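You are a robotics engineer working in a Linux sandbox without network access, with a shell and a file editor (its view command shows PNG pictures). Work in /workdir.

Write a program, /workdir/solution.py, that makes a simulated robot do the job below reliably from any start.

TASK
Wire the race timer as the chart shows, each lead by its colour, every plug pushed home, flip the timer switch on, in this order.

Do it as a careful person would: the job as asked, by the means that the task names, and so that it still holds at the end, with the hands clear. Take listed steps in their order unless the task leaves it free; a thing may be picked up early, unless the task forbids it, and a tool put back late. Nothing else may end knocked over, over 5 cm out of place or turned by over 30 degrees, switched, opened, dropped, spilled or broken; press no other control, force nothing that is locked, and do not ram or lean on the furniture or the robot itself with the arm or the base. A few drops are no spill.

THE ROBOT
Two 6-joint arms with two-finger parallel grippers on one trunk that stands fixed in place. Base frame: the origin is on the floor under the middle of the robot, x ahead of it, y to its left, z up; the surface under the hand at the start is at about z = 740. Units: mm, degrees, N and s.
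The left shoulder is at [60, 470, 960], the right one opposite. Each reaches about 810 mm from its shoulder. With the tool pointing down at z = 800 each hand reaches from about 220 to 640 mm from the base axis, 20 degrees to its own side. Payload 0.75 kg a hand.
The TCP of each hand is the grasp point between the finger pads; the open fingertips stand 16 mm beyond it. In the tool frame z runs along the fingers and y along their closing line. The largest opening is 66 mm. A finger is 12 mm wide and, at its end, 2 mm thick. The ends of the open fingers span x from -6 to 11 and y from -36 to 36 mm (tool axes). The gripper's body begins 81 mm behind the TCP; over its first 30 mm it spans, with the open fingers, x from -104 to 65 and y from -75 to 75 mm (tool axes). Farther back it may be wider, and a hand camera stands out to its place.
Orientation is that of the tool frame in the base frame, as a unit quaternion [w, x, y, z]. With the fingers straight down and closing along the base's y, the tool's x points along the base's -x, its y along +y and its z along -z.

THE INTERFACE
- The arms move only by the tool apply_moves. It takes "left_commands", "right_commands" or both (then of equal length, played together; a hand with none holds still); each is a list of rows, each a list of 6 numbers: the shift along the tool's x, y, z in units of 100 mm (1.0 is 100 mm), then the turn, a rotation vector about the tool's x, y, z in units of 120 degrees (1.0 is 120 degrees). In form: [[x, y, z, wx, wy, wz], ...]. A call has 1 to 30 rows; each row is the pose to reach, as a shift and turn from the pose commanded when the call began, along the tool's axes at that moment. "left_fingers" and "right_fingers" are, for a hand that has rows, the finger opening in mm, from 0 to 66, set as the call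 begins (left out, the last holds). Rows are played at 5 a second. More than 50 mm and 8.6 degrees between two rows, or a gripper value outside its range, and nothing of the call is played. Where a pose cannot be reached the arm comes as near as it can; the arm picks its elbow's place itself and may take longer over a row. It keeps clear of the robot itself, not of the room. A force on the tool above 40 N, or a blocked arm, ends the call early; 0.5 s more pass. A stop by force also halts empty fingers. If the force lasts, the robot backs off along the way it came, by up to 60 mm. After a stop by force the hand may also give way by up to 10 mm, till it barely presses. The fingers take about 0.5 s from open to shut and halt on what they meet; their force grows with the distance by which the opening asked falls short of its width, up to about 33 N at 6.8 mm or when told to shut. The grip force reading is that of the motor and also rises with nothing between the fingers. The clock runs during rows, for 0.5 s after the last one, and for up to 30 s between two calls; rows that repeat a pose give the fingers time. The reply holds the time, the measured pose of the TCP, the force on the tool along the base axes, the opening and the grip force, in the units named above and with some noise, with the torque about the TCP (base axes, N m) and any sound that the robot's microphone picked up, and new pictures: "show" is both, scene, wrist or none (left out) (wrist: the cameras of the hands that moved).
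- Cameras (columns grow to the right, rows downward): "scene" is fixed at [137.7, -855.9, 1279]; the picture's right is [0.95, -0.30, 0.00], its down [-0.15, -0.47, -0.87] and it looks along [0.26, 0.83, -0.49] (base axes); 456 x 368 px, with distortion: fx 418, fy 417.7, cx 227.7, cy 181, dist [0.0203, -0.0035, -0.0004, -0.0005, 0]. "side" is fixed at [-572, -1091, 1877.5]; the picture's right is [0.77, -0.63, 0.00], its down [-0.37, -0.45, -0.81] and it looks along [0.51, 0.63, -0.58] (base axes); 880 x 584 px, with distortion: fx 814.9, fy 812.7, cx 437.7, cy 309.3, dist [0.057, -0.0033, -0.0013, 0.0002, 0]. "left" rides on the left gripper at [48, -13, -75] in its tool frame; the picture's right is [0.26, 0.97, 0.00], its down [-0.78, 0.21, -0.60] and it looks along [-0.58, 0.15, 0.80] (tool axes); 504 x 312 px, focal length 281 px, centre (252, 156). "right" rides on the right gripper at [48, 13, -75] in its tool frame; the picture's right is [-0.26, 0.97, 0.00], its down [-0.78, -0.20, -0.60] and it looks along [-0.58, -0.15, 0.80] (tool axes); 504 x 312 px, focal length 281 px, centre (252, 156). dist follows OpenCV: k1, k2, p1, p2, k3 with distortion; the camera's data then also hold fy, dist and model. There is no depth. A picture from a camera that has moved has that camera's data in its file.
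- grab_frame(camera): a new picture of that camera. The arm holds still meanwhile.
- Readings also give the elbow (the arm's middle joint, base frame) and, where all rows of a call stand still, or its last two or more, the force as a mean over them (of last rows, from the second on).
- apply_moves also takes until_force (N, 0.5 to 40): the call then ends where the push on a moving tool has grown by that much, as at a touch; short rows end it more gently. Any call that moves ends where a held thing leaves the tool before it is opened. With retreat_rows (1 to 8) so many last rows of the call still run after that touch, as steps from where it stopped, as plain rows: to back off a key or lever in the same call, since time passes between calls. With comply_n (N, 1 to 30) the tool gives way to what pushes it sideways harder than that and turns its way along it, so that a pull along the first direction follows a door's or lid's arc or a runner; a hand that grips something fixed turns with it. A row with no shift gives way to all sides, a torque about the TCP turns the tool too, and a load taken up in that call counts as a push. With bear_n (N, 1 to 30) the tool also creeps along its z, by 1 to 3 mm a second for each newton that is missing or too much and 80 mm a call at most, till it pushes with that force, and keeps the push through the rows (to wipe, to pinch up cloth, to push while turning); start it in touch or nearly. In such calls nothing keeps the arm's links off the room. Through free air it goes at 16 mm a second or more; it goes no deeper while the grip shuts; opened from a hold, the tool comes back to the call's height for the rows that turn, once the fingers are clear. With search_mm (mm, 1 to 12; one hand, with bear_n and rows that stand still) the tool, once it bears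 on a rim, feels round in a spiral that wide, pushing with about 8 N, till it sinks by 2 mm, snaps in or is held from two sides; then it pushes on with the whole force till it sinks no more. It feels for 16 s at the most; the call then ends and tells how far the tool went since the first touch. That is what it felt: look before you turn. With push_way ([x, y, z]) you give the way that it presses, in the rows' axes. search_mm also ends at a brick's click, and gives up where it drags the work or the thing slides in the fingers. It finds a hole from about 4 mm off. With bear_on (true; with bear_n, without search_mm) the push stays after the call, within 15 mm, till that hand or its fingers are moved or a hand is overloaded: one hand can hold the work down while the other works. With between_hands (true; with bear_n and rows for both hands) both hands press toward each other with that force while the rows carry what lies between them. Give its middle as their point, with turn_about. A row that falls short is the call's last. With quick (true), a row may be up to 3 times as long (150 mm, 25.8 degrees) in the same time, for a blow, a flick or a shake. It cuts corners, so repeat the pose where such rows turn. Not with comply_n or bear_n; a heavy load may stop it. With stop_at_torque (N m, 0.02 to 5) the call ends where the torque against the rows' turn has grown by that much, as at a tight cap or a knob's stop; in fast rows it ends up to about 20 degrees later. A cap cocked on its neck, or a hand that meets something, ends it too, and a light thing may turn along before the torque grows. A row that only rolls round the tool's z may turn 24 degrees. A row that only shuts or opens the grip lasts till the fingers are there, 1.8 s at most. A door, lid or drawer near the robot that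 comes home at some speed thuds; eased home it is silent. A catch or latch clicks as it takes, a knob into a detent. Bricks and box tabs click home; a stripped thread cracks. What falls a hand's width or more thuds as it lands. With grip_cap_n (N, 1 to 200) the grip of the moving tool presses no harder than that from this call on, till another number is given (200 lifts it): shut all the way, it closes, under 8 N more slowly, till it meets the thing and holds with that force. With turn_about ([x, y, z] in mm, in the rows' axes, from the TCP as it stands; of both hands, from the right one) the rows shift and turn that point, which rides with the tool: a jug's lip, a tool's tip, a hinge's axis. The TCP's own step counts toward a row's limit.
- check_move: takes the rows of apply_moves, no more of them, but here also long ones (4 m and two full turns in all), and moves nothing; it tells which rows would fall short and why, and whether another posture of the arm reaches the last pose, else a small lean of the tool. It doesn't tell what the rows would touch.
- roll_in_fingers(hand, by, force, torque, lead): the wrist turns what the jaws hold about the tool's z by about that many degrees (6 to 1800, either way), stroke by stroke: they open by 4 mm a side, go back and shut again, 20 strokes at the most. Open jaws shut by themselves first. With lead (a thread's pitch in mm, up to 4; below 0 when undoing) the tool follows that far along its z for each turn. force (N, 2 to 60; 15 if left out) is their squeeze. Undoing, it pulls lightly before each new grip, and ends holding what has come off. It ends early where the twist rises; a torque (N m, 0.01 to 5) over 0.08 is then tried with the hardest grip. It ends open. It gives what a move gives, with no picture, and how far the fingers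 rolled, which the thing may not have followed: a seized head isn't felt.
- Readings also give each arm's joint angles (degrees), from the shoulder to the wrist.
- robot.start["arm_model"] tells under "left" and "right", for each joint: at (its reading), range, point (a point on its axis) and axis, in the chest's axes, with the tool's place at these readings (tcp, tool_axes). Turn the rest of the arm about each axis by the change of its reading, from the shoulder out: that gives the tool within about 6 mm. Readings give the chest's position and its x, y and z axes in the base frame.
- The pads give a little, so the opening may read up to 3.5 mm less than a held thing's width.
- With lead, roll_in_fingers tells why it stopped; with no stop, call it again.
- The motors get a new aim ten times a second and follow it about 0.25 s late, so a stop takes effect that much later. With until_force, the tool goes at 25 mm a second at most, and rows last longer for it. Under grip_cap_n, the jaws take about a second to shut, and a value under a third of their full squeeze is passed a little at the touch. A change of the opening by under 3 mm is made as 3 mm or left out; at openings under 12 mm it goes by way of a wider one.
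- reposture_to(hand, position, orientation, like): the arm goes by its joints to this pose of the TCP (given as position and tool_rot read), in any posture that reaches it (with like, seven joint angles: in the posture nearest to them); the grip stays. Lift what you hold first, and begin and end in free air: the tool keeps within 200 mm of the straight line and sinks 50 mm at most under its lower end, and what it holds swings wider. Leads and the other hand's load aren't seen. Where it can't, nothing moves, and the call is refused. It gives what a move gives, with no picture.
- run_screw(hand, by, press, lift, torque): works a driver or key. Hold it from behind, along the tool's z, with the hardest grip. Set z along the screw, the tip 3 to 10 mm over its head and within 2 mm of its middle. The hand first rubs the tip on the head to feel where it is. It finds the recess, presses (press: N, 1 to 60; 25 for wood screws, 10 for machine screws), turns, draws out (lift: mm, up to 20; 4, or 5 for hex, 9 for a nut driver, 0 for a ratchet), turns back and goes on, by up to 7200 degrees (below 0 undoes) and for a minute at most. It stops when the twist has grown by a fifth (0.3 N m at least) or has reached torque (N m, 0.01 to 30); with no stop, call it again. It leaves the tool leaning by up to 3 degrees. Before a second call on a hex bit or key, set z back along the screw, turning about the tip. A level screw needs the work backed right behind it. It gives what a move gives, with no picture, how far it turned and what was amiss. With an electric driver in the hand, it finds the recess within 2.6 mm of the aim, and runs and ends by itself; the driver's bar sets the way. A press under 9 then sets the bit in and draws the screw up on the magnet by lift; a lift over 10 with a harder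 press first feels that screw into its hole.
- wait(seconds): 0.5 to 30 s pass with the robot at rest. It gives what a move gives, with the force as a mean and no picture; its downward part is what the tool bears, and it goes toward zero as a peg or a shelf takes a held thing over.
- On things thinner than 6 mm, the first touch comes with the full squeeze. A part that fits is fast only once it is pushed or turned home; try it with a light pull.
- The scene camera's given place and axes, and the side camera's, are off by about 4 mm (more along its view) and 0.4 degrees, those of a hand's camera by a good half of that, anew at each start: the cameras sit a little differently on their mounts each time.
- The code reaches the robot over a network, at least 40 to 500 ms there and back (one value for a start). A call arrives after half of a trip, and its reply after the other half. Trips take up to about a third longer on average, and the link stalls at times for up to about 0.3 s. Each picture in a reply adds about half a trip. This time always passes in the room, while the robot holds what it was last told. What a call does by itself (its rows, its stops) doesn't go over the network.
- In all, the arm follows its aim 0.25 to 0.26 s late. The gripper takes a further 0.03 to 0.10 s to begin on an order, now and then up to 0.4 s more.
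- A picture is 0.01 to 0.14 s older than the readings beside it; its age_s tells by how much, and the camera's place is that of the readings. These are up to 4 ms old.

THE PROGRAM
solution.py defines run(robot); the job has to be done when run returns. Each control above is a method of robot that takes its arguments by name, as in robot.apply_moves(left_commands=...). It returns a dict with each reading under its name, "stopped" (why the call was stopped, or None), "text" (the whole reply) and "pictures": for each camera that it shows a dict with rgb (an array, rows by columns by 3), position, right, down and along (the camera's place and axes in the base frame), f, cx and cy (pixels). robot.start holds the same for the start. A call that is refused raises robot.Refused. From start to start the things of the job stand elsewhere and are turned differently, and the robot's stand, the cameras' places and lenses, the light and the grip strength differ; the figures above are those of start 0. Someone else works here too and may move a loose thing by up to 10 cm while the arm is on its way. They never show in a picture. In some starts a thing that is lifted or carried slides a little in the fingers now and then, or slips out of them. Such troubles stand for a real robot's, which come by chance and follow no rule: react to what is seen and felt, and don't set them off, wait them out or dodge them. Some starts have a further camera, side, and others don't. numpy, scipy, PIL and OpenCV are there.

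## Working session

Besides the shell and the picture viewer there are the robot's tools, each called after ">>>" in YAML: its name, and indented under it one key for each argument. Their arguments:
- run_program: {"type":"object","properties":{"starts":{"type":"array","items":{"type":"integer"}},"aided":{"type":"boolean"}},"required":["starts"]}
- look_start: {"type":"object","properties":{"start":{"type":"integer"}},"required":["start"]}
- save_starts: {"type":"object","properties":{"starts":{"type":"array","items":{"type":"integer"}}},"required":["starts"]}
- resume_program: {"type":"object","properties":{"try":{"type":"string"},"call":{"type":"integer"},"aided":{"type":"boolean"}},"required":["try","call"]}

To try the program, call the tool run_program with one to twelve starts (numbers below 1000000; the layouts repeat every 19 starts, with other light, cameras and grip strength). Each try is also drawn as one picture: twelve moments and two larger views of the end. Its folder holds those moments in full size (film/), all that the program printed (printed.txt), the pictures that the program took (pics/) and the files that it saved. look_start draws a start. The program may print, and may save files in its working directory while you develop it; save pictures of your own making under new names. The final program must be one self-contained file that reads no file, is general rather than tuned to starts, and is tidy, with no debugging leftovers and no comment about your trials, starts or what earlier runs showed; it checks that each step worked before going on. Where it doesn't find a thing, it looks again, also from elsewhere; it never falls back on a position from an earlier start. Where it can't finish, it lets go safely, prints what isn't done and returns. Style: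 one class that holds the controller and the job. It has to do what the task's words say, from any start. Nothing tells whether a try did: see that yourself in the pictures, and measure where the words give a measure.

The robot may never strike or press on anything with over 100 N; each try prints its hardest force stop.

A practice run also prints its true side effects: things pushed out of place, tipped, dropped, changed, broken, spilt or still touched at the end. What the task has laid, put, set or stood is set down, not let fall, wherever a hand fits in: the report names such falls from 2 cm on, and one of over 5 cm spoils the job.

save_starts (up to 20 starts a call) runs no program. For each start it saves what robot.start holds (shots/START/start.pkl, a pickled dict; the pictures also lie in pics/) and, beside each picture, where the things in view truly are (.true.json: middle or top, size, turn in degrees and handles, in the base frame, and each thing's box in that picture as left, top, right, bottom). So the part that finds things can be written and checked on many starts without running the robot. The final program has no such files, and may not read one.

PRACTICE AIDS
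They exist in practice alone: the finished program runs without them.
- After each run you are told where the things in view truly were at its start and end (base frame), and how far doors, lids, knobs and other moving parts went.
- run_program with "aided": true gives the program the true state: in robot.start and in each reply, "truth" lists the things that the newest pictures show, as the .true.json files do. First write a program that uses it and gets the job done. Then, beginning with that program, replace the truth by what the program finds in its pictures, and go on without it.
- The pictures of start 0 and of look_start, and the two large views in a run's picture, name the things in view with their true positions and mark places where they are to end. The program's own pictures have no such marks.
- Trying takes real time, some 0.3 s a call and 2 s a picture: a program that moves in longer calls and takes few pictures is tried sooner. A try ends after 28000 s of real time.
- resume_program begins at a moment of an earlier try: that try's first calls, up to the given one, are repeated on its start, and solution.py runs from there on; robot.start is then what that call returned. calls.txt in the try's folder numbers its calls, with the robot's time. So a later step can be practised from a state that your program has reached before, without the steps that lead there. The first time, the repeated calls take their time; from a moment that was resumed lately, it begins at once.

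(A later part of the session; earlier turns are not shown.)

```bash
cd /workdir && cat parts/f_plan.py; cat build.sh; cat tmp/resume_stub_117.py
```

```text
    # ------------------------------------------------------------ looking for plugs

    def look(self, hand):
        """Note the loose plugs that a hand's camera shows. Gives the view, its map of the table and these plugs."""
        view = self.view(hand, 12)
        self.take_bearings(view)
        table = table_map(view, list(OBSTACLES) + self.plugged_blocks())
        plugs = find_plugs(view, table) if table else []
        known = list(plugs)
        for old in self.loose:
            again = [plug for plug in plugs if plug["colour"] == old["colour"] and unmoved(plug["pose"], old["pose"])]
            if again or not table or not wholly_seen(table, old["pose"]):
                known.append(old)
            elif old["quality"] >= SURE:
                self.searched.discard(old["colour"])
        self.loose = []
        for plug in sorted(known, key=lambda plug: -plug["quality"]):
            if not any(same_plug(plug, other) for other in self.loose):
                self.loose.append(plug)
        return view, table, plugs

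    def look_down(self, hand, x, y, height):
        """Look at a place from as steeply as the arm can. Gives the map of the table."""
        stations = [tool_pose((x - back, y, height), 0, tilt) for back, tilt in ((70, -20), (130, 0), (200, 15))]
        self.use(hand)
        self.travel(hand, [min(stations, key=lambda tool: self.strain(hand, tool, 66) > 100)], 140, fingers=66)
        return self.look(hand)[1]

    def look_at(self, point):
        x, y = np.clip(point + (30, 0), (-200, -520), (200 if abs(point[1]) > 400 else -95, 520))
        middle = place(inverse(self.base_pose()), (x, y, 0))[1]
        return self.look_down(self.hand if SIDE[self.hand] * middle > -30 else HANDS[int(middle < 0)], x, y, 165)

    def survey(self, hand):
        for y in TABLE_STATIONS:
            self.look_down(hand, -120, SIDE[hand] * y, 205)

    def forget(self, colour):
        self.loose = [plug for plug in self.loose if plug["colour"] != colour]
        self.searched.discard(colour)

    def failures_at(self, plug):
        return [move for move in self.failures
                if move["plug"]["colour"] == plug["colour"] and same_plug(move["plug"], plug)]

    def join_ends(self, colour):
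        """Settle which sightings are a lead's ends, and how its cord lies. An end that is not seen has no quality."""
        fixed = [{"colour": colour, "pose": home_pose(name), "quality": 2.0, "socket": name}
                 for name in self.filled if SOCKETS[name][1] == colour]
        sightings = fixed + [plug for plug in self.loose if plug["colour"] == colour
                             and plug["quality"] > 0.5 + 0.13 * min(2, len(self.failures_at(plug)))]
        if not sightings:
            self.ends.pop(colour, None)
            return
        first = spot_of(sightings[0]["pose"])
        guess = np.r_[first[:2] - LENGTHS[colour] * toward(first[2]), first[2] + 180]
        if colour in self.cords:
            near, far = sorted(end_spots(self.cords[colour]), key=lambda spot: np.linalg.norm((spot - first)[:2]))
            guess = far if np.linalg.norm((near - first)[:2]) < 60 else guess
        unseen = {"colour": colour, "pose": spot_pose(guess), "quality": 0}
        options = [(sightings[0]["quality"] + (0 if fixed else 0.5), (sightings[0], unseen))]
        for pair in itertools.combinations(sightings, 2):
            one, other = (spot_of(end["pose"]) for end in pair)
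            if np.linalg.norm((one - other)[:2]) < LENGTHS[colour] + 30:
                bends = winding(curved_cord(one, other, LENGTHS[colour]))
                options.append((pair[0]["quality"] + pair[1]["quality"] - bends / 800, pair))
        self.ends[colour] = max(options, key=lambda option: option[0])[1]
        self.cords[colour] = curved_cord(*(spot_of(end["pose"]) for end in self.ends[colour]), LENGTHS[colour])

    def doubtful_places(self, colour):
        """Where to look for a lead's plugs: where they are thought to be, and round about if one is not seen."""
        if colour not in self.ends:
            return list(self.cords[colour][[0, -1]] if colour in self.cords else []) + list(SEARCH_PLACES)
        ends = self.ends[colour]
        places = [end["pose"][:2, 3] for end in ends if end["quality"] < SURE]
        if ends[1]["quality"] == 0:
            within = np.linalg.norm(SEARCH_PLACES - ends[0]["pose"][:2, 3], axis=1) < LENGTHS[colour] + 80
            places += sorted(SEARCH_PLACES[within], key=lambda spot: np.linalg.norm(spot - places[-1]))[:7]
        return places

    def find(self, colour):
        """Look until a lead's plugs are seen well, or no place is left to look at."""
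        looked = []
        self.join_ends(colour)
        while colour not in self.searched and len(looked) < 16:
            places = [spot for spot in self.doubtful_places(colour)
                      if all(np.linalg.norm(spot - done) > 40 for done in looked)]
            if not places:
                break
            looked.append(places[0])
            self.look_at(places[0])
            self.join_ends(colour)
        self.searched.add(colour)

    def lies_on(self, upper, lower):
        """Whether one lead lies across another: it was moved later, or the picture shows it on top."""
        points = resample(self.cords[upper], 60)
        gaps = distance_from(resample(self.cords[lower], 60), points)
        if upper == lower or gaps.min() > 14:
            return False
        if self.moved_at[upper] != self.moved_at[lower]:
            return self.moved_at[upper] > self.moved_at[lower]
        if frozenset((upper, lower)) not in self.cut:
            table = self.look_at(points[gaps < gaps.min() + 5].mean(0))
            self.cut[frozenset((upper, lower))] = [
                colour for colour in (upper, lower) if table and colour in VIVID
                and (distance_from(points[gaps < 30], breaks_in(table, colour)) < 25).any()]
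        cut = self.cut[frozenset((upper, lower))]
        return upper not in cut and (lower in cut or lower not in VIVID)

    # ------------------------------------------------------------ planning

    def empty_sockets(self, colour):
        """The empty sockets of a lead, in the order in which they are to be filled."""
        return sorted((name for name in SOCKETS if SOCKETS[name][1] == colour and name not in self.filled),
                      key=lambda name: name != APPROACHES[colour][0])

    def waiting(self):
        return [colour for colour in APPROACHES if self.empty_sockets(colour)]

    def loose_ends(self, colour):
        """The plugs of a lead that are seen lying on the table, each with the cord from it on."""
        return [(plug, cord) for plug, cord in zip(self.ends[colour], (self.cords[colour], self.cords[colour][::-1]))
                if plug["quality"] > 0 and "socket" not in plug]

    def beneath(self, colour):
        return [other for other in self.waiting() if other in self.ends and self.lies_on(colour, other)]

    def strain(self, hand, tools, opening):
        """How awkward poses of the tool are: zero if at ease, above 100 if out of the question."""
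        room = joint_room(self.angles(hand, inverse(self.base_pose()) @ tools) - self.errors[ARM_SLOTS[hand]][:6])
        clearance = self.clearance(tools, opening)
        return excess(-room, -25, 10) + excess(-clearance, -12, 4) + 100 * ((room < 5) | (clearance < 2))

    def holding(self, hand, spots, height=BODY_HEIGHT / 2):
        """For each tilt, the strain of holding a plug at spots."""
        return self.strain(hand, spot_pose(spots, height)[..., None, :, :] @ HOLDS, 30)

    def pushes(self, hand, socket):
        """For each tilt, the cost of pushing a plug into a socket with a hand."""
        plug = plug_at(SOCKETS[socket][1], socket_place(socket) + 5 * INWARD)
        return self.strain(hand, plug @ HOLDS, 13) + ((TILTS - 20) / 14) ** 2

    def takes(self, spots, socket):
        """The cost of taking a plug from spots into a socket, with the hand and tilt that suit best."""
        return np.min([(self.holding(hand, spots) + self.pushes(hand, socket)).min(-1) for hand in HANDS], 0)

    def aloft(self, hand, grip, points, heading, penalties=0):
        """The handiest pose of a held plug at one of the points, and its cost; the higher, the freer it may turn."""
        bends = points - np.r_[OVERHANG * toward(heading), 0]
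        plugs = heading_pose(bends[:, None], heading + SWINGS[:, 0], -SWINGS[:, 1]) @ pose((OVERHANG, 0, 0))
        costs = (self.strain(hand, plugs @ inverse(grip), 13) + np.reshape(penalties, (-1, 1))
                 + ((SWINGS / (0.15, 0.12)) ** 2).sum(1) / points[:, 2:] ** 2)
        return plugs[np.unravel_index(costs.argmin(), costs.shape)], costs.min()

    def laying(self, hand, grip, colour, lane):
        """The poses through which a plug comes down on a lane, and their cost."""
        plugs, costs = zip(*[self.aloft(hand, grip, point[None], lane[2]) for point in laying_arc(colour, lane)])
        return list(plugs) + [spot_pose(lane, CARRY_HEIGHT)], np.mean(costs) + 100 * (max(costs) > 100)

    def clutter(self, colour, cords, staying=(), unparking=0):
        """The cost of loops and other leads near the points of cords; those that are not staying can be moved."""
        cost = np.zeros(cords.shape[:-2])
        for other in APPROACHES.keys() - {colour}:
            if other in self.waiting() and other in self.cords:
                gaps = distance_from(resample(self.cords[other], 60), cords).min(-1)
                removal = 25 if other in staying else 4 + unparking * bool(self.layings[other])
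                cost += 2 * ramp(gaps, 65, NEAR) + removal * ramp(gaps, NEAR + 6, NEAR - 4)
            if len(self.empty_sockets(other)) < 2:
                cost += 6 * ramp(loop_depth(other, cords).max(-1), -40, 10)
        return cost

    def gripping_cost(self, hand, plug, hoisting):
        """For each tilt, the cost of taking a plug where it lies, and the best lean for that.

        A wrist that has to turn the long way round afterwards winds up a cord that does not hang free.
        """
        tools = lying(plug["pose"]) @ np.array([[hold_pose(tilt, lean) for lean in LEANS] for tilt in TILTS])
        costs = self.strain(hand, tools, 30) + 0.12 * abs(LEANS)
        if not hoisting:
            angles = self.angles(hand, inverse(self.base_pose()) @ tools)
            costs += 15 * (abs(angles[..., 5] - angles[..., 0] + heading_of(plug["pose"])) > 180)
        for failed in self.failures_at(plug):
            alike = 0.5 + (TILTS[:, None] == failed["tilt"]) + (LEANS == failed["lean"])
            costs += 1.5 + (failed["hand"] == hand) * alike
        cost = costs.min(1) + self.clutter(plug["colour"], plug["pose"][None, :2, 3]) / 4 + min(plug["crowding"], 3)
        return cost + 3 * ramp(plug["quality"], SURE, 0.6), LEANS[costs.argmin(1)]

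    def best_moves(self, plug, hand, costs, **details):
        """A list with the move at the tilt that costs least, if any is feasible."""
        grips, leans = self.gripping_cost(hand, plug, "lane" in details)
        tilt = np.argmin(grips + costs)
        move = {"plug": plug, "hand": hand, "tilt": TILTS[tilt], "lean": leans[tilt], "cost": (grips + costs)[tilt]}
        return [{"lane": None, "socket": None, **move, **details}] * bool(move["cost"] < 100)

    def plugging_cost(self, hand, spot, socket):
        """For each tilt, the cost of carrying a plug from a spot to a socket and pushing it in."""
        return self.holding(hand, plugging_path(spot, socket)[1:], CARRY_HEIGHT).max(0) + self.pushes(hand, socket)

    def laying_moves(self, colour, hand, lanes, costs, socket=None):
        """The best moves that hoist a lead and lay it on one of the lanes; with a socket, the plug goes on into it."""
        shoulder, moves = place(self.base_pose(), self.shoulders[hand])[:2], []
        starts = lanes[:, :2] - 0.8 * LENGTHS[colour] * toward(lanes[:, 2])
        stretch = excess(np.linalg.norm(starts - shoulder, axis=1), 500, 40)
        handy = np.argsort(costs + stretch + excess(np.linalg.norm(lanes[:, :2] - shoulder, axis=1), 620, 40))[:200]
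        costs = costs[handy, None] + self.holding(hand, lanes[handy], CARRY_HEIGHT if socket else BODY_HEIGHT / 2)
        for index in np.argsort(costs.min(1) + stretch[handy])[:5]:
            lane, tilt = lanes[handy[index]], costs[index].argmin()
            cost = costs[index] + self.laying(hand, inverse(HOLDS[tilt]), colour, lane)[1]
            cost += self.plugging_cost(hand, lane, socket) if socket else 4 + abs(TILTS - 15) / 20
            for plug, _ in self.loose_ends(colour):
                moves += self.best_moves(plug, hand, cost, lane=lane, socket=socket,
                                         cord=straight_cord(lane, LENGTHS[colour]))
        return moves

    def wiring_moves(self, colour):
        """The moves that take a plug into the lead's next socket, or lay the lead ready for that."""
        socket, first, moves = self.empty_sockets(colour)[0], len(self.empty_sockets(colour)) == 2, []
        for (plug, cord), hand in itertools.product(self.loose_ends(colour), HANDS):
            cost = self.plugging_cost(hand, spot_of(plug["pose"]), socket)
            cost += first * unreadiness(colour, cord) / (1 + self.layings[colour])
            moves += self.best_moves(plug, hand, cost, socket=socket, cord=cord)
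        if not first:
            return moves or self.handing_moves(colour, socket)
        lanes, cords = all_lanes(colour)
        ready = unreadiness(colour, cords) < 12
        lanes, cords, hand = lanes[ready], cords[ready], APPROACHES[colour][1]
        costs = unreadiness(colour, cords) + self.layings[colour]
        costs += 0.7 * self.clutter(colour, cords, self.beneath(colour))
        moves += self.laying_moves(colour, hand, lanes, costs + 1, socket)
        costs += self.takes(lanes, socket) + self.clutter(colour, cords[:, :2]) / 2
        return moves + self.laying_moves(colour, hand, lanes, costs)

    def handing_moves(self, colour, socket):
        """The moves that put a lead's second plug where the hand that can push it in reaches it."""
        anchor, moves = self.cords[colour][0], []
        spots = np.array([(x, y, bearing(np.array([x, y]) - anchor)) for x in (-195, -170, -145)
                          for y in SOCKETS[socket][0] + np.arange(-160, 161, 20)])
        costs = self.takes(spots, socket) + self.clutter(colour, spots[:, None, :2])
        costs += excess(abs(np.linalg.norm(spots[:, :2] - anchor, axis=1) / LENGTHS[colour] - 0.75), 0.1, 0.05)
        for (plug, cord), hand in itertools.product(self.loose_ends(colour), HANDS):
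            totals = costs[:, None] + self.holding(hand, spots)
            best = totals.min(1).argmin()
            moves += self.best_moves(plug, hand, totals[best], spot=spots[best], cord=cord)
        return moves

    def parking_moves(self, colour, rooms):
        """The moves that lay a lead clear of the room that others need, now or before its turn comes."""
        (lanes, cords), (socket, hand) = all_lanes(colour), APPROACHES[colour][:2]
        costs = self.clutter(colour, cords, [*rooms, *self.beneath(colour)], 7)
        costs += excess(-table_room(cords).min(1), -70, 18)
        for other in rooms.keys() - {colour}:
            costs += 30 * ramp(distance_from(rooms[other], cords).min(1), NEAR + 22, NEAR + 2)
        for other in self.waiting()[:self.waiting().index(colour)]:
            _, side, x, least, most = APPROACHES[other]
            cord = straight_cord(np.array([x, (least + most) / 2, -90 * SIDE[side]]), LENGTHS[other])
            gaps = distance_from(room_needed(other, cord, self.empty_sockets(other)), cords).min(1)
            costs += 5 * ramp(gaps, NEAR + 15, NEAR - 10)
        handy = np.argsort(costs)[:1200]
        lanes, cords, costs = lanes[handy], cords[handy], costs[handy]
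        regrip = np.minimum(self.holding(hand, lanes).min(1), 9 if rooms else 100)
        costs += np.minimum((unreadiness(colour, cords) + self.takes(lanes, socket)) / 2, 2.5 + regrip)
        return [move for hand in HANDS for move in self.laying_moves(colour, hand, lanes, costs)]

    def cleared(self, move, rooms, depth):
        """The move itself if no lead lies on its lead or in its way; else the move that clears one of them away."""
        colour = move["plug"]["colour"]
        sockets = [] if rooms else self.empty_sockets(colour)
        rooms = {**rooms, colour: room_needed(colour, move["cord"], sockets)}
        others = [other for other in self.waiting() if other != colour and other in self.ends
                  and len(self.empty_sockets(other)) == 2 and self.layings[other] < MOST_LAYINGS]
        parking = cheapest(
            parking for other in others
            if (other not in rooms and distance_from(rooms[colour], self.cords[other]).min() < NEAR)
            or self.lies_on(other, colour) for parking in self.parking_moves(other, rooms))
        return self.cleared(parking, rooms, depth - 1) if parking and depth else move

    def next_move(self):
        """Go on with the next lead; one that lies beyond the reach of the hand for it is brought over first."""
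        for colour in self.waiting():
            move = cheapest(self.wiring_moves(colour)) if colour in self.ends else None
            if move and move["cost"] < 40:
                return self.cleared(move, {}, 4)
            if colour in self.ends and len(self.empty_sockets(colour)) == 2 and self.layings[colour] < MOST_LAYINGS:
                move = cheapest(self.parking_moves(colour, {}))
            if move:
                return self.cleared(move, {colour: move["cord"]}, 4)
        return None
#!/bin/bash
cd /workdir; cat parts/[a-z]_*.py > core.py
import sys; sys.path.insert(0,'/workdir/tmp')
from devjob import *
def run(robot):
    import pickle as pk
    first=pk.load(open('/workdir/shots/3/start.pkl','rb'))
    robot.start.setdefault('arm_model',first['arm_model'])
    robot.start['pictures']={c:robot.grab_frame(camera=c)['pictures'][c] for c in ('left','right','scene','side')}
    j=Dev(robot)
    j.truth0=[{'name':'switch','centre':[528,-12,816]}]
    j.filled=set(SOCKETS)-{'battery','gate box','timer gate'}
    j.base=pose((-480,-35,-740))
    views={name: make_view(p) for name,p in j.reply['pictures'].items()}
    hand='left'; j.park(hand); tips=j.view(hand)
    tips.update(pose=j.given_mounts[hand], hidden=tips["hidden"] & False, even=np.maximum(tips["even"], views[hand]["even"]))
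    j.mounts[hand] = shifted(j.given_mounts[hand], *fit_mount(tips))
    j.find_boxes(hand); j.look_at(np.array([-150,230.]))
    j.mark('ready')
    j.waiting=lambda: [c for c in ['black'] if j.empty_sockets(c)]
    j.mark=lambda n: None
    try:
        for i in range(4):
            if not j.waiting(): break
            j.find('black'); m=RaceTimerJob.next_move(j)
            if not j.attempt(j.advance,m): j.failures.append(m)
            j.forget('black'); j.log(j.true_plugs('black'))
    finally: j.save()
```

```bash
cd /workdir && cat tmp/u2.py; echo ------; cat tmp/t23.py; echo ------; cat tmp/devjob.py; echo -----; cat tmp/stub.py; ls runs | tail -30
```

```text
from f import *
D=load(sys.argv[1]); line=''
for hand,aim,rd,tool,r,n in D['calls']:
    w=r[hand+'_gripper_width']
    if w<20: line+=' #%d z%.0f w%.1f'%(n,tool[2,3],w)
    elif line: print(line); line=''
------
# calls in a time range: RUN t0 t1
from f import *
run=sys.argv[1]; D=pickle.load(open(f'../runs/{run}/log.pkl','rb'))
for h,aim,rd,tool,r,n in D['calls']:
    if float(sys.argv[2])<=r['clock']<=float(sys.argv[3]):
        print(n,'%.1f'%r['clock'],h[0],'aim-read',offset(rd,aim)[:3],'true',tool[:3,3],'read',rd[:3,3],'F',r[h+'_force'],'w',r[h+'_gripper_width'],(r['stopped'] or '')[:150])
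------
import sys, pickle, time; sys.path.insert(0,'/workdir')
from core import *
np.set_printoptions(precision=1,suppress=True,linewidth=200)
import core
LAST={}
_mp,_fb=core.measure_plug,core.fit_boxes
def mp(view,*a):
    r=_mp(view,*a); LAST['v']['held']=r; return r
def fb(view,*a):
    r=_fb(view,*a); view['fit']=(r[0],)+r[2:]; return r
core.measure_plug,core.fit_boxes=mp,fb
class Spy:
    def __init__(s,robot): s.r=robot; s.start=robot.start; s.Refused=robot.Refused; s.truth=robot.start.get('truth'); s.n=0
    def grab_frame(s,**k):
        s.n+=1; r=s.r.grab_frame(**k); s.truth=r.get('truth'); return r
    def apply_moves(s,**k): s.n+=1; return s.r.apply_moves(**k)
    def wait(s,**k): s.n+=1; return s.r.wait(**k)
    def reposture_to(s,**k):
        s.n+=1
        try: r=s.r.reposture_to(**k)
        except s.Refused as e: print('REFUSED',e); raise
        print('REPOSTURE',r[k['hand']+'_position']); return r
class Dev(RaceTimerJob):
    def __init__(s,robot,state=None):
        robot=Spy(robot)
        if state:
            s.cut={}; s.moved_at=dict.fromkeys(PLUGS,0.); s.layings=dict.fromkeys(PLUGS,0); s.refuge=None; s.misses=dict.fromkeys(SOCKETS,0)
            s.__dict__.update(pickle.load(open(state,'rb'))); s.robot=robot; robot.n=s.ncall
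            if 'left_position' in robot.start: s.reply=robot.start
        else: super().__init__(robot); s.truth0=robot.start.get('truth')
        s.views=[]; s.calls=[]; s.talk=False
    def calibrate(s):
        if not hasattr(s,'step'): super().calibrate()
    def mark(s,name):
        s.ncall=s.robot.n
        print('MARK',name,'t',s.reply['clock'],'call',s.ncall)
        d={k:v for k,v in s.__dict__.items() if k not in('robot','views','calls')}; d['reply']={k:v for k,v in s.reply.items() if k!='pictures'}
        pickle.dump(d,open(name+'.pkl','wb'))
    def view(s,hand,*a,**k):
        v=super().view(hand,*a,**k); v['tag']=sys._getframe(1).f_code.co_name; v['open']=s.opening(hand); v['clock']=s.reply['clock']; v['base']=s.base_pose(); v['truth']=s.robot.truth; v['call']=s.robot.n; [w.pop('even',0) for w in s.views[-9:-8]]; s.views.append(v); LAST['v']=v; return v
    def play(s,hand,aims,fingers=None):
        ok=super().play(hand,aims,fingers); r=s.reply
        extra=[l for l in r['text'].split('\n') if not l.startswith(('left','right','chest','clock'))]
        s.calls.append((hand,s.aims[hand],s.reading(hand),s.tool(hand),{k:v for k,v in r.items() if k not in('pictures','truth')},s.robot.n))
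        if s.talk or not ok:
            s.log(f"  #{s.robot.n} {r['clock']:.1f}",hand[0],'aim-read',offset(s.reading(hand),s.aims[hand])[:3],'true',s.tool(hand)[:3,3],'F',r[hand+'_force'],'w',s.opening(hand),(r['stopped'] or '')[:90])
        return ok
    def truth(s):
        return s.robot.grab_frame(camera='side').get('truth',[])
    def save(s):
        s.log('END',[(c,p[:2]) for c,p,h,t in s.snap() if not any(abs(p[1]-y)<3 and p[0]>-(15.5 if c in('grey','black') else 12.5) and k==c for y,k in SOCKETS.values())]); V=[]
        for w in s.views:
            w={k:v for k,v in w.items() if k not in('even','maps')}; w['hidden']=np.packbits(w['hidden']); V.append(w)
        pickle.dump(dict(views=V,calls=s.calls,errors=s.errors,cov=s.covariance,base=s.base,mounts=s.mounts,given=s.given_mounts,truth=s.truth0),open('log.pkl','wb'))
    def origin(s):
        sw=[t for t in s.truth0 if 'switch' in t['name']][0]['centre']; return np.array([sw[0]-48,sw[1]+47,740])
    def true_plugs(s,colour,T=None):
        return [(np.array(t['centre'])-s.origin(),t.get('yaw'),t.get('tilt')) for t in (T or s.truth()) if t['name']==colour+' plug']
    def log(s,*a): print(f"[{s.reply['clock']:.0f} #{s.robot.n} v{len(s.views)-1}]",*a,file=open('trace.txt','a'))
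    def near(s,colour,p):
        T=s.robot.truth
        if not T: return None
        c=[(np.array(t['centre'])-s.origin(),t.get('yaw'),t.get('tilt')) for t in T if t['name']==colour+' plug']
        return min(c,key=lambda c:np.linalg.norm(c[0]-p)) if c else None
    def snap(s):
        T=[]
        for cam in ('scene','side'):
            if cam in s.robot.start['pictures'] and s.truth0: T+=[t for t in s.robot.grab_frame(camera=cam).get('truth',[]) if t['name'].endswith(' plug') and not any(t['name']==u['name'] and np.linalg.norm(np.subtract(t['centre'],u['centre']))<5 for u in T)]
        return [(t['name'].split()[0],np.array(t['centre'])-s.origin(),t['yaw']+90,t['tilt']) for t in T]
    def next_move(s):
        s.step=getattr(s,'step',0)+1; assert s.step<=getattr(s,'limit',99) and s.reply['clock']<getattr(s,'cap',1700); T=s.snap(); s.ncall=s.robot.n
        d={k:v for k,v in s.__dict__.items() if k not in('robot','views','calls')}; d['reply']={k:v for k,v in s.reply.items() if k!='pictures'}
        t=time.process_time(); m=super().next_move(); d['move']=m; d['T']=T
        pickle.dump(d,open(f's{s.step}.pkl','wb'))
        s.log('STEP',s.step,'cpu %.1f'%(time.process_time()-t),{'/'.join(sorted(k)):v for k,v in s.cut.items()} if s.step<3 else '',' '.join(c[:3]+':'+','.join('%.2f'%e['quality'] for e in s.ends.get(c,[])) for c in s.waiting() if min([e['quality'] for e in s.ends.get(c,[])],default=0)<SURE))
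        return m
    def attempt(s,step,*a):
        def f(*a):
            try: step(*a)
            except RuntimeError as e: s.log('  SETBACK',e); raise
        return super().attempt(f,*a)
    def inspect(s):
        s.ninsp=getattr(s,'ninsp',0)+1; s.mark(f'insp{s.ninsp}'); s.log('INSPECT'); super().inspect()
    def switch_on(s):
        s.mark('switch'); s.log('SWITCH'); super().switch_on()
    def reseat(s,socket,gap):
        s.log('  reseat',socket); return super().reseat(socket,gap)
    def back_off(s,hand):
        x=s.tip(hand)[0]; r=super().back_off(hand); s.log('   back',r,'%.1f'%(s.tip(hand)[0]-x)); return r
    def pick(s,m):
        P=m['plug']['pose']; s.log('  pick',m['plug']['colour'],m['hand'],'t',m['tilt'],'lean',m['lean'],'->',m['lane'] if m['lane'] is not None else '',m['socket'] or '','cost %.1f q %.2f crowd %.1f'%(m['cost'],m['plug']['quality'],m['plug']['crowding']),P[:2,3],'%.0f'%heading_of(P))
        super().pick(m); v=s.views[-1]
        s.log('  held w',s.opening(m['hand']),'fit %.2f %.2f %.2f'%(s.views[-3]['held'][1],s.views[-2]['held'][1],v['held'][1]),'Fz %.0f'%([c for c in s.calls if c[4][m['hand']+'_gripper_width']>20][-2][4][m['hand']+'_force'][2]),'grip',offset(np.eye(4),hold_pose(m['tilt'])@s.grip)[[0,2,4]],'truth',s.near(s.held,P[:3,3]))
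    def put_down(s,hand,spot):
        c=s.held; super().put_down(hand,spot); s.log('  put',[(p[:2],round(h)) for k,p,h,t in s.snap() if k==c])
    def hoist(s,hand,cord):
        s.T0=s.snap(); super().hoist(hand,cord); s.report('hoist')
    def lay(s,hand,lane):
        super().lay(hand,lane); s.report('lay')
    def report(s,tag):
        T=s.snap(); moved=[(k,p[:2],'%.0f'%min(np.linalg.norm(p-q) for c,q,_,_ in s.T0 if c==k)) for k,p,h,t in T if k!=s.held and min([np.linalg.norm(p-q) for c,q,_,_ in s.T0 if c==k],default=0)>12]; s.T0=T; P=s.held_plug(s.hand)
        s.log('   '+tag,P[:3,3],'%.0f'%heading_of(P),'far',[(p,round(h),t) for k,p,h,t in T if k==s.held and np.linalg.norm(p-P[:3,3])>30],*(['MOVED',moved] if moved else []))
    def renewed_aim(s,hand):
        s.log('  SHORT',re.findall(r'out of reach.*',s.reply['text'])[0][40:130],s.tool(hand)[:3,3]); return super().renewed_aim(hand)
    def sight_socket(s,hand,socket):
        t0=s.tip(hand); g=s.grip; r=super().sight_socket(hand,socket); v=s.views[-1]; H=socket_place(socket); P=s.held_plug(hand)
        n=s.near(s.held,H)
        s.log('   sight',sys._getframe(1).f_code.co_name,r,'tip',t0-H,'->',s.tip(hand)-H,'dgrip',offset(np.eye(4),inverse(g)@s.grip)[[0,2,4]],'fit %.2f'%v['held'][1],v['fit'][1],v['fit'][2],'true',None if n is None else (n[0]-H+((36+PLUGS[s.held][1])/2,0,0),n[1]+90,n[2]))
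        return r
    def feel_face(s,hand,socket):
        r=super().feel_face(hand,socket); s.log('   felt %.1f'%r[0]); return r
    def push(s,hand,mouth):
        d0=s.tip(hand)[0]-mouth[0]; n=len(s.calls)
        r=super().push(hand,mouth); s.log('   push','%.1f'%d0,' '.join(f"{f}:{place(c[3]@s.grip,tip_of(s.held))[0]-mouth[0]:.1f}{'S'*('snap' in c[4]['text'])}({mouth[2]-(c[3]@s.grip)[2,3]:.1f},{c[4][hand+'_force'][0]:.0f})" for f,c in zip(PUSH_FORCES,s.calls[n:-1])),'STOP'*bool(s.calls[-2][4]['stopped'])); return r
    def tip_over(s,hand,colour):
        super().tip_over(hand,colour); s.log('  tipped',s.tipping)
    def standing_out(s,socket):
        r=super().standing_out(socket); v=s.views[-1]; n=s.near(SOCKETS[socket][1],socket_place(socket)); s.log('CHECK',socket,r and round(r,1),'fit %.2f'%v['held'][1],None if n is None else n[0]-socket_place(socket)); return r
    def look_at_switch(s,hand):
        r=super().look_at_switch(hand); s.log('KNOB',hand,'%.1f'%r,[t['now'] for t in s.robot.truth or [] if 'switch' in t['name']]); return r
    def insert(s,hand,socket):
        super().insert(hand,socket); s.log('  IN',socket)
    def square_grip(s,hand,colour):
        w=s.opening(hand); g=s.grip; super().square_grip(hand,colour); s.log('  squared',s.tipping,w,'->',s.opening(hand),offset(np.eye(4),inverse(g)@s.grip))
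-----
import sys; sys.path.insert(0,'/workdir/tmp')
from devjob import *
def run(robot):
    j=Dev(robot)
    try: j.do_job()
    finally: j.save()
029_start101
029_start102
029_start107
029_start86
029_start89
029_start90
029_start91
029_start92
029_start93
029_start94
029_start99
030_start94
031_start94
032_start113
032_start114
032_start115
032_start116
032_start117
032_start118
032_start119
032_start120
032_start121
032_start122
032_start123
032_start124
033_start117
034_start117
035_start117
036_start117
037_start117
```

```bash
cd /workdir && cat parts/a_geo.py; head -c 9000 runs/037_start117/printed.txt
```

```text
"""Wire the race timer as its chart shows, then switch it on.

Everything is planned in the frame of the row of boxes: the origin lies on the table, in the
plane of the sockets; x points into the sockets, y to the robot's left and z up.
Lengths are in mm and angles in degrees. A pose is a 4 x 4 matrix.
"""
import contextlib
import itertools
import math
import re

import cv2
import numpy as np
from scipy import ndimage
from scipy.spatial import KDTree
from scipy.spatial.transform import Rotation

HANDS = ("left", "right")
SIDE = {"left": 1.0, "right": -1.0}
TABLE_HEIGHT = 740.0

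# The boxes as (colour, middle y, width), their common height, depth and edge radius.
BOXES = (("yellow", 269.3, 60.0), ("black", 174.9, 70.0), ("white", 0.0, 210.0),
         ("grey", -174.3, 89.8), ("green", -293.3, 89.0))
BOX_FOOT, BOX_HEIGHT, BOX_DEPTH, BOX_RADIUS = 1.1, 69.7, 70.0, 4.0
SOCKET_HEIGHT = 40.0
# Each socket as (y, colour of the lead that the chart draws to it).
SOCKETS = {
    "gate box": (269.4, "yellow"), "battery": (174.9, "black"), "timer power": (80.0, "black"),
    "timer gate": (40.0, "yellow"), "timer lane 1": (0.0, "red"), "timer lane 2": (-40.0, "blue"),
    "timer screen": (-80.0, "grey"), "screen": (-174.5, "grey"),
    "finish lane 1": (-273.8, "red"), "finish lane 2": (-313.3, "blue"),
}
# The switch's knob: its x, the y at which it is on, and the height at which a fingertip passes the box's top.
SWITCH_X, SWITCH_ON, SWITCH_HEIGHT = 48.0, -62.0, 73.0
# Half width and half height of the hole that takes each lead's plug.
HOLES = {"yellow": (2.0, 2.0), "red": (2.0, 2.0), "blue": (2.0, 2.0),
         "black": (2.9, 2.9), "grey": (7.0, 2.7)}

# Outlines of the two fingers in the left hand's picture, by opening; the right is its mirror.
FINGER_OUTLINES = {
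    12: ([(0, 145), (50, 101), (122, 116), (241, 86), (243, 104), (178, 312), (0, 312)],
         [(276, 96), (268, 118), (277, 312), (504, 312), (504, 200), (417, 181)]),
    30: ([(0, 88), (50, 92), (92, 101), (216, 80), (215, 102), (130, 312), (0, 312)],
         [(300, 102), (290, 125), (310, 312), (504, 312), (504, 200), (470, 194)]),
    66: ([(0, 76), (50, 74), (100, 71), (163, 67), (162, 95), (30, 312), (0, 312)],
         [(346, 113), (334, 135), (375, 312), (504, 312), (504, 192), (470, 175)]),
}


# ---------------------------------------------------------------- poses

def turn(vector):
    """Rotation matrix (or matrices) of a rotation vector in degrees."""
    return Rotation.from_rotvec(vector, degrees=True).as_matrix()


def pose(position=(0, 0, 0), axes=np.eye(3)):
    matrix = np.zeros(np.broadcast_shapes(np.shape(position)[:-1], np.shape(axes)[:-2]) + (4, 4))
    matrix[..., :3, :3], matrix[..., :3, 3], matrix[..., 3, 3] = axes, position, 1
    return matrix


def inverse(matrix):
    return pose(-matrix[:3, :3].T @ matrix[:3, 3], matrix[:3, :3].T)


def place(matrix, points):
    return np.asarray(points, float) @ matrix[:3, :3].T + matrix[:3, 3]


def nudge(matrix, step):
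    """Shift a pose by step[:3] and turn it about its own origin by step[3:], in outer axes."""
    return pose(matrix[:3, 3] + step[:3], turn(step[3:6]) @ matrix[:3, :3])


def offset(start, end):
    """The step for which nudge(start, step) is end."""
    rotation = Rotation.from_matrix(end[:3, :3] @ start[:3, :3].T)
    return np.r_[end[:3, 3] - start[:3, 3], rotation.as_rotvec(degrees=True)]


def shifted(matrix, x=0.0, y=0.0, z=0.0):
    return pose(matrix[:3, 3] + (x, y, z), matrix[:3, :3])


def about(axis, angle):
    """Rotation matrix (or matrices) about x, y or z (0, 1 or 2)."""
    first, second = (axis + 1) % 3, (axis + 2) % 3
    matrix = np.zeros(np.shape(angle) + (3, 3))
    matrix[..., axis, axis] = 1
    matrix[..., first, first] = matrix[..., second, second] = np.cos(np.radians(angle))
    matrix[..., second, first] = np.sin(np.radians(angle))
    matrix[..., first, second] = -matrix[..., second, first]
    return matrix


def heading_pose(position, heading, pitch=0.0, roll=0.0):
    """A pose whose x points along the heading, dipping by the pitch."""
    return pose(position, about(2, heading) @ about(1, pitch) @ about(0, roll))


def tool_pose(position, heading, tilt):
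    """The tool with its fingers leaning from straight down toward the heading."""
    return heading_pose(position, heading, 180.0 - tilt)


def heading_of(matrix):
    return np.degrees(np.arctan2(matrix[1, 0], matrix[0, 0]))


def unit(vector):
    return np.asarray(vector, float) / max(np.linalg.norm(vector), 1e-9)


def wrap(angle):
    return (angle + 180.0) % 360.0 - 180.0


def lever(axes, arms):
    """Steps (as columns) of a pose for one degree about each axis, at the given arms from them."""
    return np.vstack([np.radians(np.cross(axes, arms).T), np.transpose(axes)])


# ---------------------------------------------------------------- the arm and the hand

# The joints here are: swivel, lean of the upper arm, bend of the elbow, and the wrist's roll, bend and roll.
UPPER_ARM, FOREARM, WRIST_TO_TOOL = 305.9, 300.0, 200.0
JOINT_RANGES = np.array([(-120, 120), (-60, 81), (8, 160), (-120, 120), (8, 126), (-175, 175)], float)
# The joints' stiffness in N m a degree, and how many degrees their friction lets them trail.
JOINT_STIFFNESS = np.array([1.18, 4.8, 4.9, 1.0, 2.3, 0.5])
JOINT_LAG = np.array([0.25, 0.5, 0.6, 0.4, 0.4, 0.4])
# The rear and front corner of a fingertip in the tool's x, and its place in the tool's z.
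TIP_REAR, TIP_FRONT, TIP_DEPTH = 8.2, -1.5, 16.0
# What the hand must keep clear of, as (low, high): the boxes, the switch, the track and the chart.
OBSTACLES = np.array([((0, -340, -50), (70, 301, 70)), ((40, -72, 0), (56, -38, 84)),
                      ((66, -390, -50), (170, 385, 132)), ((170, -330, -50), (400, 330, 450))], float)
# The robot's own base plate, in the base frame.
BASE_PLATE = np.array([((-400, -700, 600), (186, 700, 834))], float)


def forward(shoulder, angles):
    """The tool's pose in the base frame, and a point on and the axis of each joint."""
    swivel = about(2, angles[0])
    upper = swivel @ about(1, angles[1])
    fore = upper @ about(1, angles[2])
    rolled = fore @ about(2, angles[3])
    axes = rolled @ about(1, angles[4]) @ about(2, angles[5])
    elbow = shoulder + UPPER_ARM * upper[:, 2]
    wrist = elbow + FOREARM * fore[:, 2]
    return (pose(wrist + WRIST_TO_TOOL * axes[:, 2], axes),
            np.array([shoulder, shoulder, elbow, wrist, wrist, wrist]),
            np.array([swivel[:, 2], upper[:, 1], fore[:, 1], fore[:, 2], rolled[:, 1], axes[:, 2]]))


def backward(shoulder, tool):
    """The joint angles for tool poses in the base frame; out of reach, the arm is stretched toward them."""
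    x, y, z = np.moveaxis(tool[..., :3, 3] - WRIST_TO_TOOL * tool[..., :3, 2] - shoulder, -1, 0)
    cosine = (x * x + y * y + z * z - UPPER_ARM ** 2 - FOREARM ** 2) / (2 * UPPER_ARM * FOREARM)
    bend = np.arccos(np.clip(cosine, -1, 1))
    lean = np.arctan2(np.hypot(x, y), z) - np.arctan2(FOREARM * np.sin(bend), UPPER_ARM + FOREARM * np.cos(bend))
    swivel = np.arctan2(y, x)
    wrist = about(1, -np.degrees(lean + bend)) @ about(2, -np.degrees(swivel)) @ tool[..., :3, :3]
    x, y, z = np.moveaxis(wrist[..., 2], -1, 0)
    return np.degrees(np.stack([swivel, lean, bend, np.arctan2(y, x), np.arctan2(np.hypot(x, y), z),
                                np.arctan2(wrist[..., 2, 1], -wrist[..., 2, 0])], -1))


def joint_room(angles):
    """How far the joints stay from the ends of their ranges; the upper arm's degrees count double."""
    room = np.minimum(angles - JOINT_RANGES[:, 0], JOINT_RANGES[:, 1] - angles)
    return (room * (1, 2, 1, 1, 1, 1)).min(-1)


def joint_loads(tool, points, axes):
    """Rough torque of the arm's own weight on each joint, in N m."""
    middles = np.array([(points[1] + points[2]) / 2, (points[2] + points[4]) / 2, place(tool, (3, 0, -120))])
    weights = np.array([8.0, 8.0, 9.0]) * (np.arange(6)[:, None] <= (1, 2, 5))
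    moments = weights @ middles - weights.sum(1, keepdims=True) * points
    return (moments[:, 0] * axes[:, 1] - moments[:, 1] * axes[:, 0]) / 1000.0


def lag_band(shoulder, angles):
    """The least and most that the joints' aims lead them by; the upper arm trails more when it lifts."""
    least = -JOINT_LAG
    least[1] = min(least[1], 0.19 * (3 - joint_loads(*forward(shoulder, angles))[1]))
    return least, JOINT_LAG


def hand_points(opening):
    """Points on the hand's surface, in the tool frame."""
    sections = ((TIP_DEPTH, TIP_FRONT, TIP_REAR, 2), (0, -4.5, 11, 9), (-25, -9, 16, 14),
                (-50, -14, 20, 18), (-81, -20, 20, 25))
    points = [(x, opening / 2 + thickness, z) for z, *ends, thickness in sections for x in ends]
    points += [(x, y, -81) for x in (-20, 20) for y in (0, 55, 75)]
    points += [(65, 0, -75), (65, 28, -75), (45, 28, -70), (-104, 0, -81), (-104, 35, -81), (-60, 35, -81)]
    return np.vstack([points, np.multiply(points, (1, -1, 1))])


def hand_clearance(blocks, tool, opening):
    """The least distance from the hand to any block, for one or many poses; below zero inside one."""
    points = np.float32(tool[..., :3, :3] @ hand_points(opening).T + tool[..., :3, 3:])
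    gaps = (np.maximum(low - points, points - high) for low, high in np.float32(blocks)[..., None])
    return np.min([(np.linalg.norm(np.maximum(gap, 0), axis=-2) + np.minimum(gap.max(-2), 0)).min(-1)
                   for gap in gaps], 0)
MARK ready t 1330.4 call 18
Setback: the black plug did not go home in the battery socket
Setback: the black plug did not go home in the battery socket
Setback: the black plug did not go home in the battery socket
```

```bash
cd /workdir && cat runs/037_start117/trace.txt; ls runs/037_start117 | head -30
```

```text
[1330 #18 v8]   pick black left t 20 lean 0 ->  battery cost 0.0 q 0.99 crowd 0.0 [-161.7  263.2] 90
[1369 #38 v10]   squared 42 16.8 -> 11.9 [0. 0. 0. 0. 0. 0.]
[1371 #40 v11]   held w 11.9 fit 0.97 0.80 0.74 Fz -3 grip [-2.7 -0.2  0.7] truth (array([-164.,  264.,   72.]), -132.0, 92)
[1379 #43 v12]    sight line_up (np.True_, True) tip [-19.9   0.5   5.9] -> [-20.5   0.4   7. ] dgrip [-0.2 -0.1 -0.2] fit 0.76 37 82 true (array([-20. ,   0.1,   7. ]), 237.0, 92)
[1383 #45 v13]    sight line_up (np.True_, True) tip [-16.5  -0.1  -0.3] -> [-16.6   0.   -0.3] dgrip [-0.1 -0.2  0. ] fit 0.77 32 73 true (array([-16. ,   0.1,   0. ]), 242.0, 92)
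[1387 #47 v13]    felt 0.1
[1391 #49 v14]    sight line_up (np.True_, True) tip [-15.6   0.3  -0.5] -> [-15.6   0.2  -0.5] dgrip [ 0.1 -0.  -0.1] fit 0.76 42 75 true (array([-15. ,   0.1,   0. ]), 239.0, 91)
[1403 #54 v14]    push 2.0 10:-0.5(-0.4,-6) 14:-0.1(-2.9,-6) 
[1405 #56 v14]    back True -35.8
[1408 #58 v15]    sight line_up (np.True_, True) tip [-16.3  -0.    0.4] -> [-16.6   0.    0.6] dgrip [-0.2 -0.   0.3] fit 0.83 44 74 true (array([-16. ,   0.1,   1. ]), 93.0, 83)
[1413 #60 v15]    felt 0.5
[1416 #62 v16]    sight line_up (np.True_, True) tip [-15.9  -1.   -0.3] -> [-15.8  -1.1  -0.5] dgrip [ 0.1 -0.   0.4] fit 0.73 39 72 true (array([-15. ,  -0.9,   0. ]), 91.0, 83)
[1428 #67 v16]    push -0.2 10:-0.3(-1.3,-7) 14:0.1(-3.2,-15) 
[1431 #69 v16]    back True -35.9
[1431 #69 v16]   SETBACK the black plug did not go home in the battery socket
[1445 #78 v16]   put [(array([-13.,  80.]), 0), (array([-162.,  260.]), 87)]
[1450 #82 v16] [(array([-13.,  80.,  40.]), -90.0, 90), (array([-162.,  260.,    8.]), -3.0, 90)]
[1456 #86 v18]   pick black left t 14 lean 0 ->  battery cost 3.2 q 0.96 crowd 0.0 [-161.1  260.4] 88
[1473 #95 v21]   held w 12.0 fit 0.98 0.91 0.79 Fz 12 grip [-0.4 -0.   0.4] truth (array([-163.,  262.,   71.]), 119.0, 87)
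[1480 #98 v22]    sight line_up (np.True_, True) tip [-15.8   0.7   0.2] -> [-15.3   0.4   1.3] dgrip [ 1.1  0.  -0. ] fit 0.77 41 59 true (array([-15. ,   0.1,   2. ]), 114.0, 86)
[1485 #100 v22]    felt 0.7
[1488 #102 v23]    sight line_up (np.True_, True) tip [-16.5   0.6  -0.3] -> [-16.5   0.6   0. ] dgrip [ 0.1  0.  -0.2] fit 0.67 40 56 true (array([-16. ,   0.1,   0. ]), 113.0, 85)
[1500 #107 v23]    push 0.1 10:-0.2(-4.1,-6) 14:2.6(-3.4,-5) 
[1503 #109 v23]    back True -35.9
[1506 #111 v24]    sight line_up (np.True_, True) tip [-16.3  -0.7   0.1] -> [-17.3  -0.7  -0.1] dgrip [-0.9 -0.1  0.4] fit 0.64 39 58 true (array([-16. ,  -0.9,   0. ]), 92.0, 82)
[1510 #113 v24]    felt -0.0
[1514 #115 v25]    sight line_up (np.True_, True) tip [-16.2   0.4   0.1] -> [-16.    0.4  -0.1] dgrip [ 0.2 -0.   0.6] fit 0.61 45 58 true (array([-15. ,   0.1,   0. ]), 91.0, 82)
[1525 #120 v25]    push 2.3 10:0.0(-3.1,-7) 14:0.9(-4.6,-10) 
[1528 #122 v25]    back True -36.7
[1528 #122 v25]   SETBACK the black plug did not go home in the battery socket
[1542 #131 v25]   put [(array([-13.,  80.]), 0), (array([-161.,  258.]), 84)]
[1547 #135 v25] [(array([-13.,  80.,  40.]), -90.0, 90), (array([-161.,  258.,    8.]), -6.0, 90)]
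[1554 #139 v27]   pick black left t 28 lean 10 ->  battery cost 5.6 q 0.98 crowd 0.0 [-160.1  257.4] 85
[1571 #148 v30]   held w 11.8 fit 0.98 0.70 0.66 Fz 12 grip [-0.5 -3.   0.7] truth (array([-163.,  258.,   70.]), -3.0, 89)
[1580 #151 v31]    sight line_up (np.True_, True) tip [-15.2   0.5   0.3] -> [-13.9   1.    0.8] dgrip [ 1.7  0.2 -0.1] fit 0.76 61 101 true (array([-13. ,   1.1,   0. ]), 37.0, 89)
[1584 #153 v31]    felt 0.2
[1587 #155 v32]    sight line_up (np.True_, True) tip [-15.8  -1.3   0.4] -> [-15.8  -1.2   0.5] dgrip [-0.  -0.1 -0.1] fit 0.72 65 97 true (array([-15. ,  -0.9,   0. ]), 68.0, 89)
[1599 #160 v32]    push -0.2 10:0.1(-1.7,-9) 14:0.3(-2.0,-13) 
[1602 #162 v32]    back True -36.9
[1605 #164 v33]    sight line_up (np.True_, True) tip [-15.1   0.4   0.5] -> [-15.2   0.6   0.6] dgrip [ 0.1  0.  -0.2] fit 0.79 61 95 true (array([-15. ,   0.1,   0. ]), 66.0, 89)
[1610 #166 v33]    felt 0.3
[1613 #168 v34]    sight line_up (np.True_, True) tip [-17.3  -0.2  -0.5] -> [-17.4  -0.2  -0.4] dgrip [ 0.1 -0.   0. ] fit 0.69 60 90 true (array([-17. ,   0.1,  -1. ]), 74.0, 89)
[1625 #173 v34]    push 2.4 10:0.5(-2.3,-6) 14:1.7(-3.3,-5) 
[1628 #175 v34]    back True -36.2
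[1628 #175 v34]   SETBACK the black plug did not go home in the battery socket
[1643 #184 v34]   put [(array([-13.,  80.]), 1), (array([-160.,  255.]), 82)]
[1647 #188 v34] [(array([-13.,  80.,  40.]), -89.0, 90), (array([-160.,  255.,    7.]), -8.0, 90)]
[1654 #192 v36]   pick black left t 8 lean -10 ->  battery cost 8.0 q 0.99 crowd 0.0 [-159.   255.2] 82
[1671 #201 v39]   held w 11.9 fit 0.98 0.92 0.83 Fz 17 grip [ 0.6 -3.3  0.6] truth (array([-159.,  257.,   70.]), 171.0, 90)
[1678 #204 v40]    sight line_up (np.True_, True) tip [-17.5  -2.3  -0.5] -> [-16.9  -2.5   0.1] dgrip [ 1.  -0.2  0.3] fit 0.82 38 49 true (array([-16. ,  -2.9,  -1. ]), 30.0, 89)
[1683 #206 v40]    felt -0.7
[1686 #208 v41]    sight line_up (np.True_, True) tip [-15.5   1.    0.2] -> [-15.5   0.8   0.2] dgrip [ 0.2 -0.1  0. ] fit 0.83 45 51 true (array([-14. ,   1.1,  -1. ]), -1.0, 90)
[1698 #213 v41]    push 0.0 10:0.1(-3.5,-10) 14:0.3(-1.9,-13) 
[1701 #215 v41]    back True -35.9
[1704 #217 v42]    sight line_up (np.True_, True) tip [-16.5   0.2   0.4] -> [-16.3   0.2   0.4] dgrip [ 0.3 -0.1 -0.1] fit 0.70 38 48 true (array([-15. ,   0.1,  -1. ]), 2.0, 90)
[1709 #219 v42]    felt -0.3
[1712 #221 v43]    sight line_up (np.True_, True) tip [-15.4  -0.5  -0.6] -> [-15.2  -0.6  -0.8] dgrip [ 0.3 -0.1 -0. ] fit 0.80 42 50 true (array([-15. ,  -0.9,  -2. ]), -2.0, 90)
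[1730 #228 v43]    push 3.1 10:4.1(-4.4,-4) 14:5.0(-4.3,-10) 18:5.9(-4.1,-14) 21:9.5S(-2.5,-10) 
[1734 #230 v43]   IN battery
[1734 #231 v43] [(array([-13.,  80.,  40.]), -89.0, 90), (array([-14., 175.,  41.]), 7.0, 88)]
[1734 #233 v43] END [('yellow', array([155., 551.])), ('yellow', array([-213.,  404.]))]
calls.txt
film
film.png
log.pkl
pics
printed.txt
ready.pkl
solution.py
trace.txt
```

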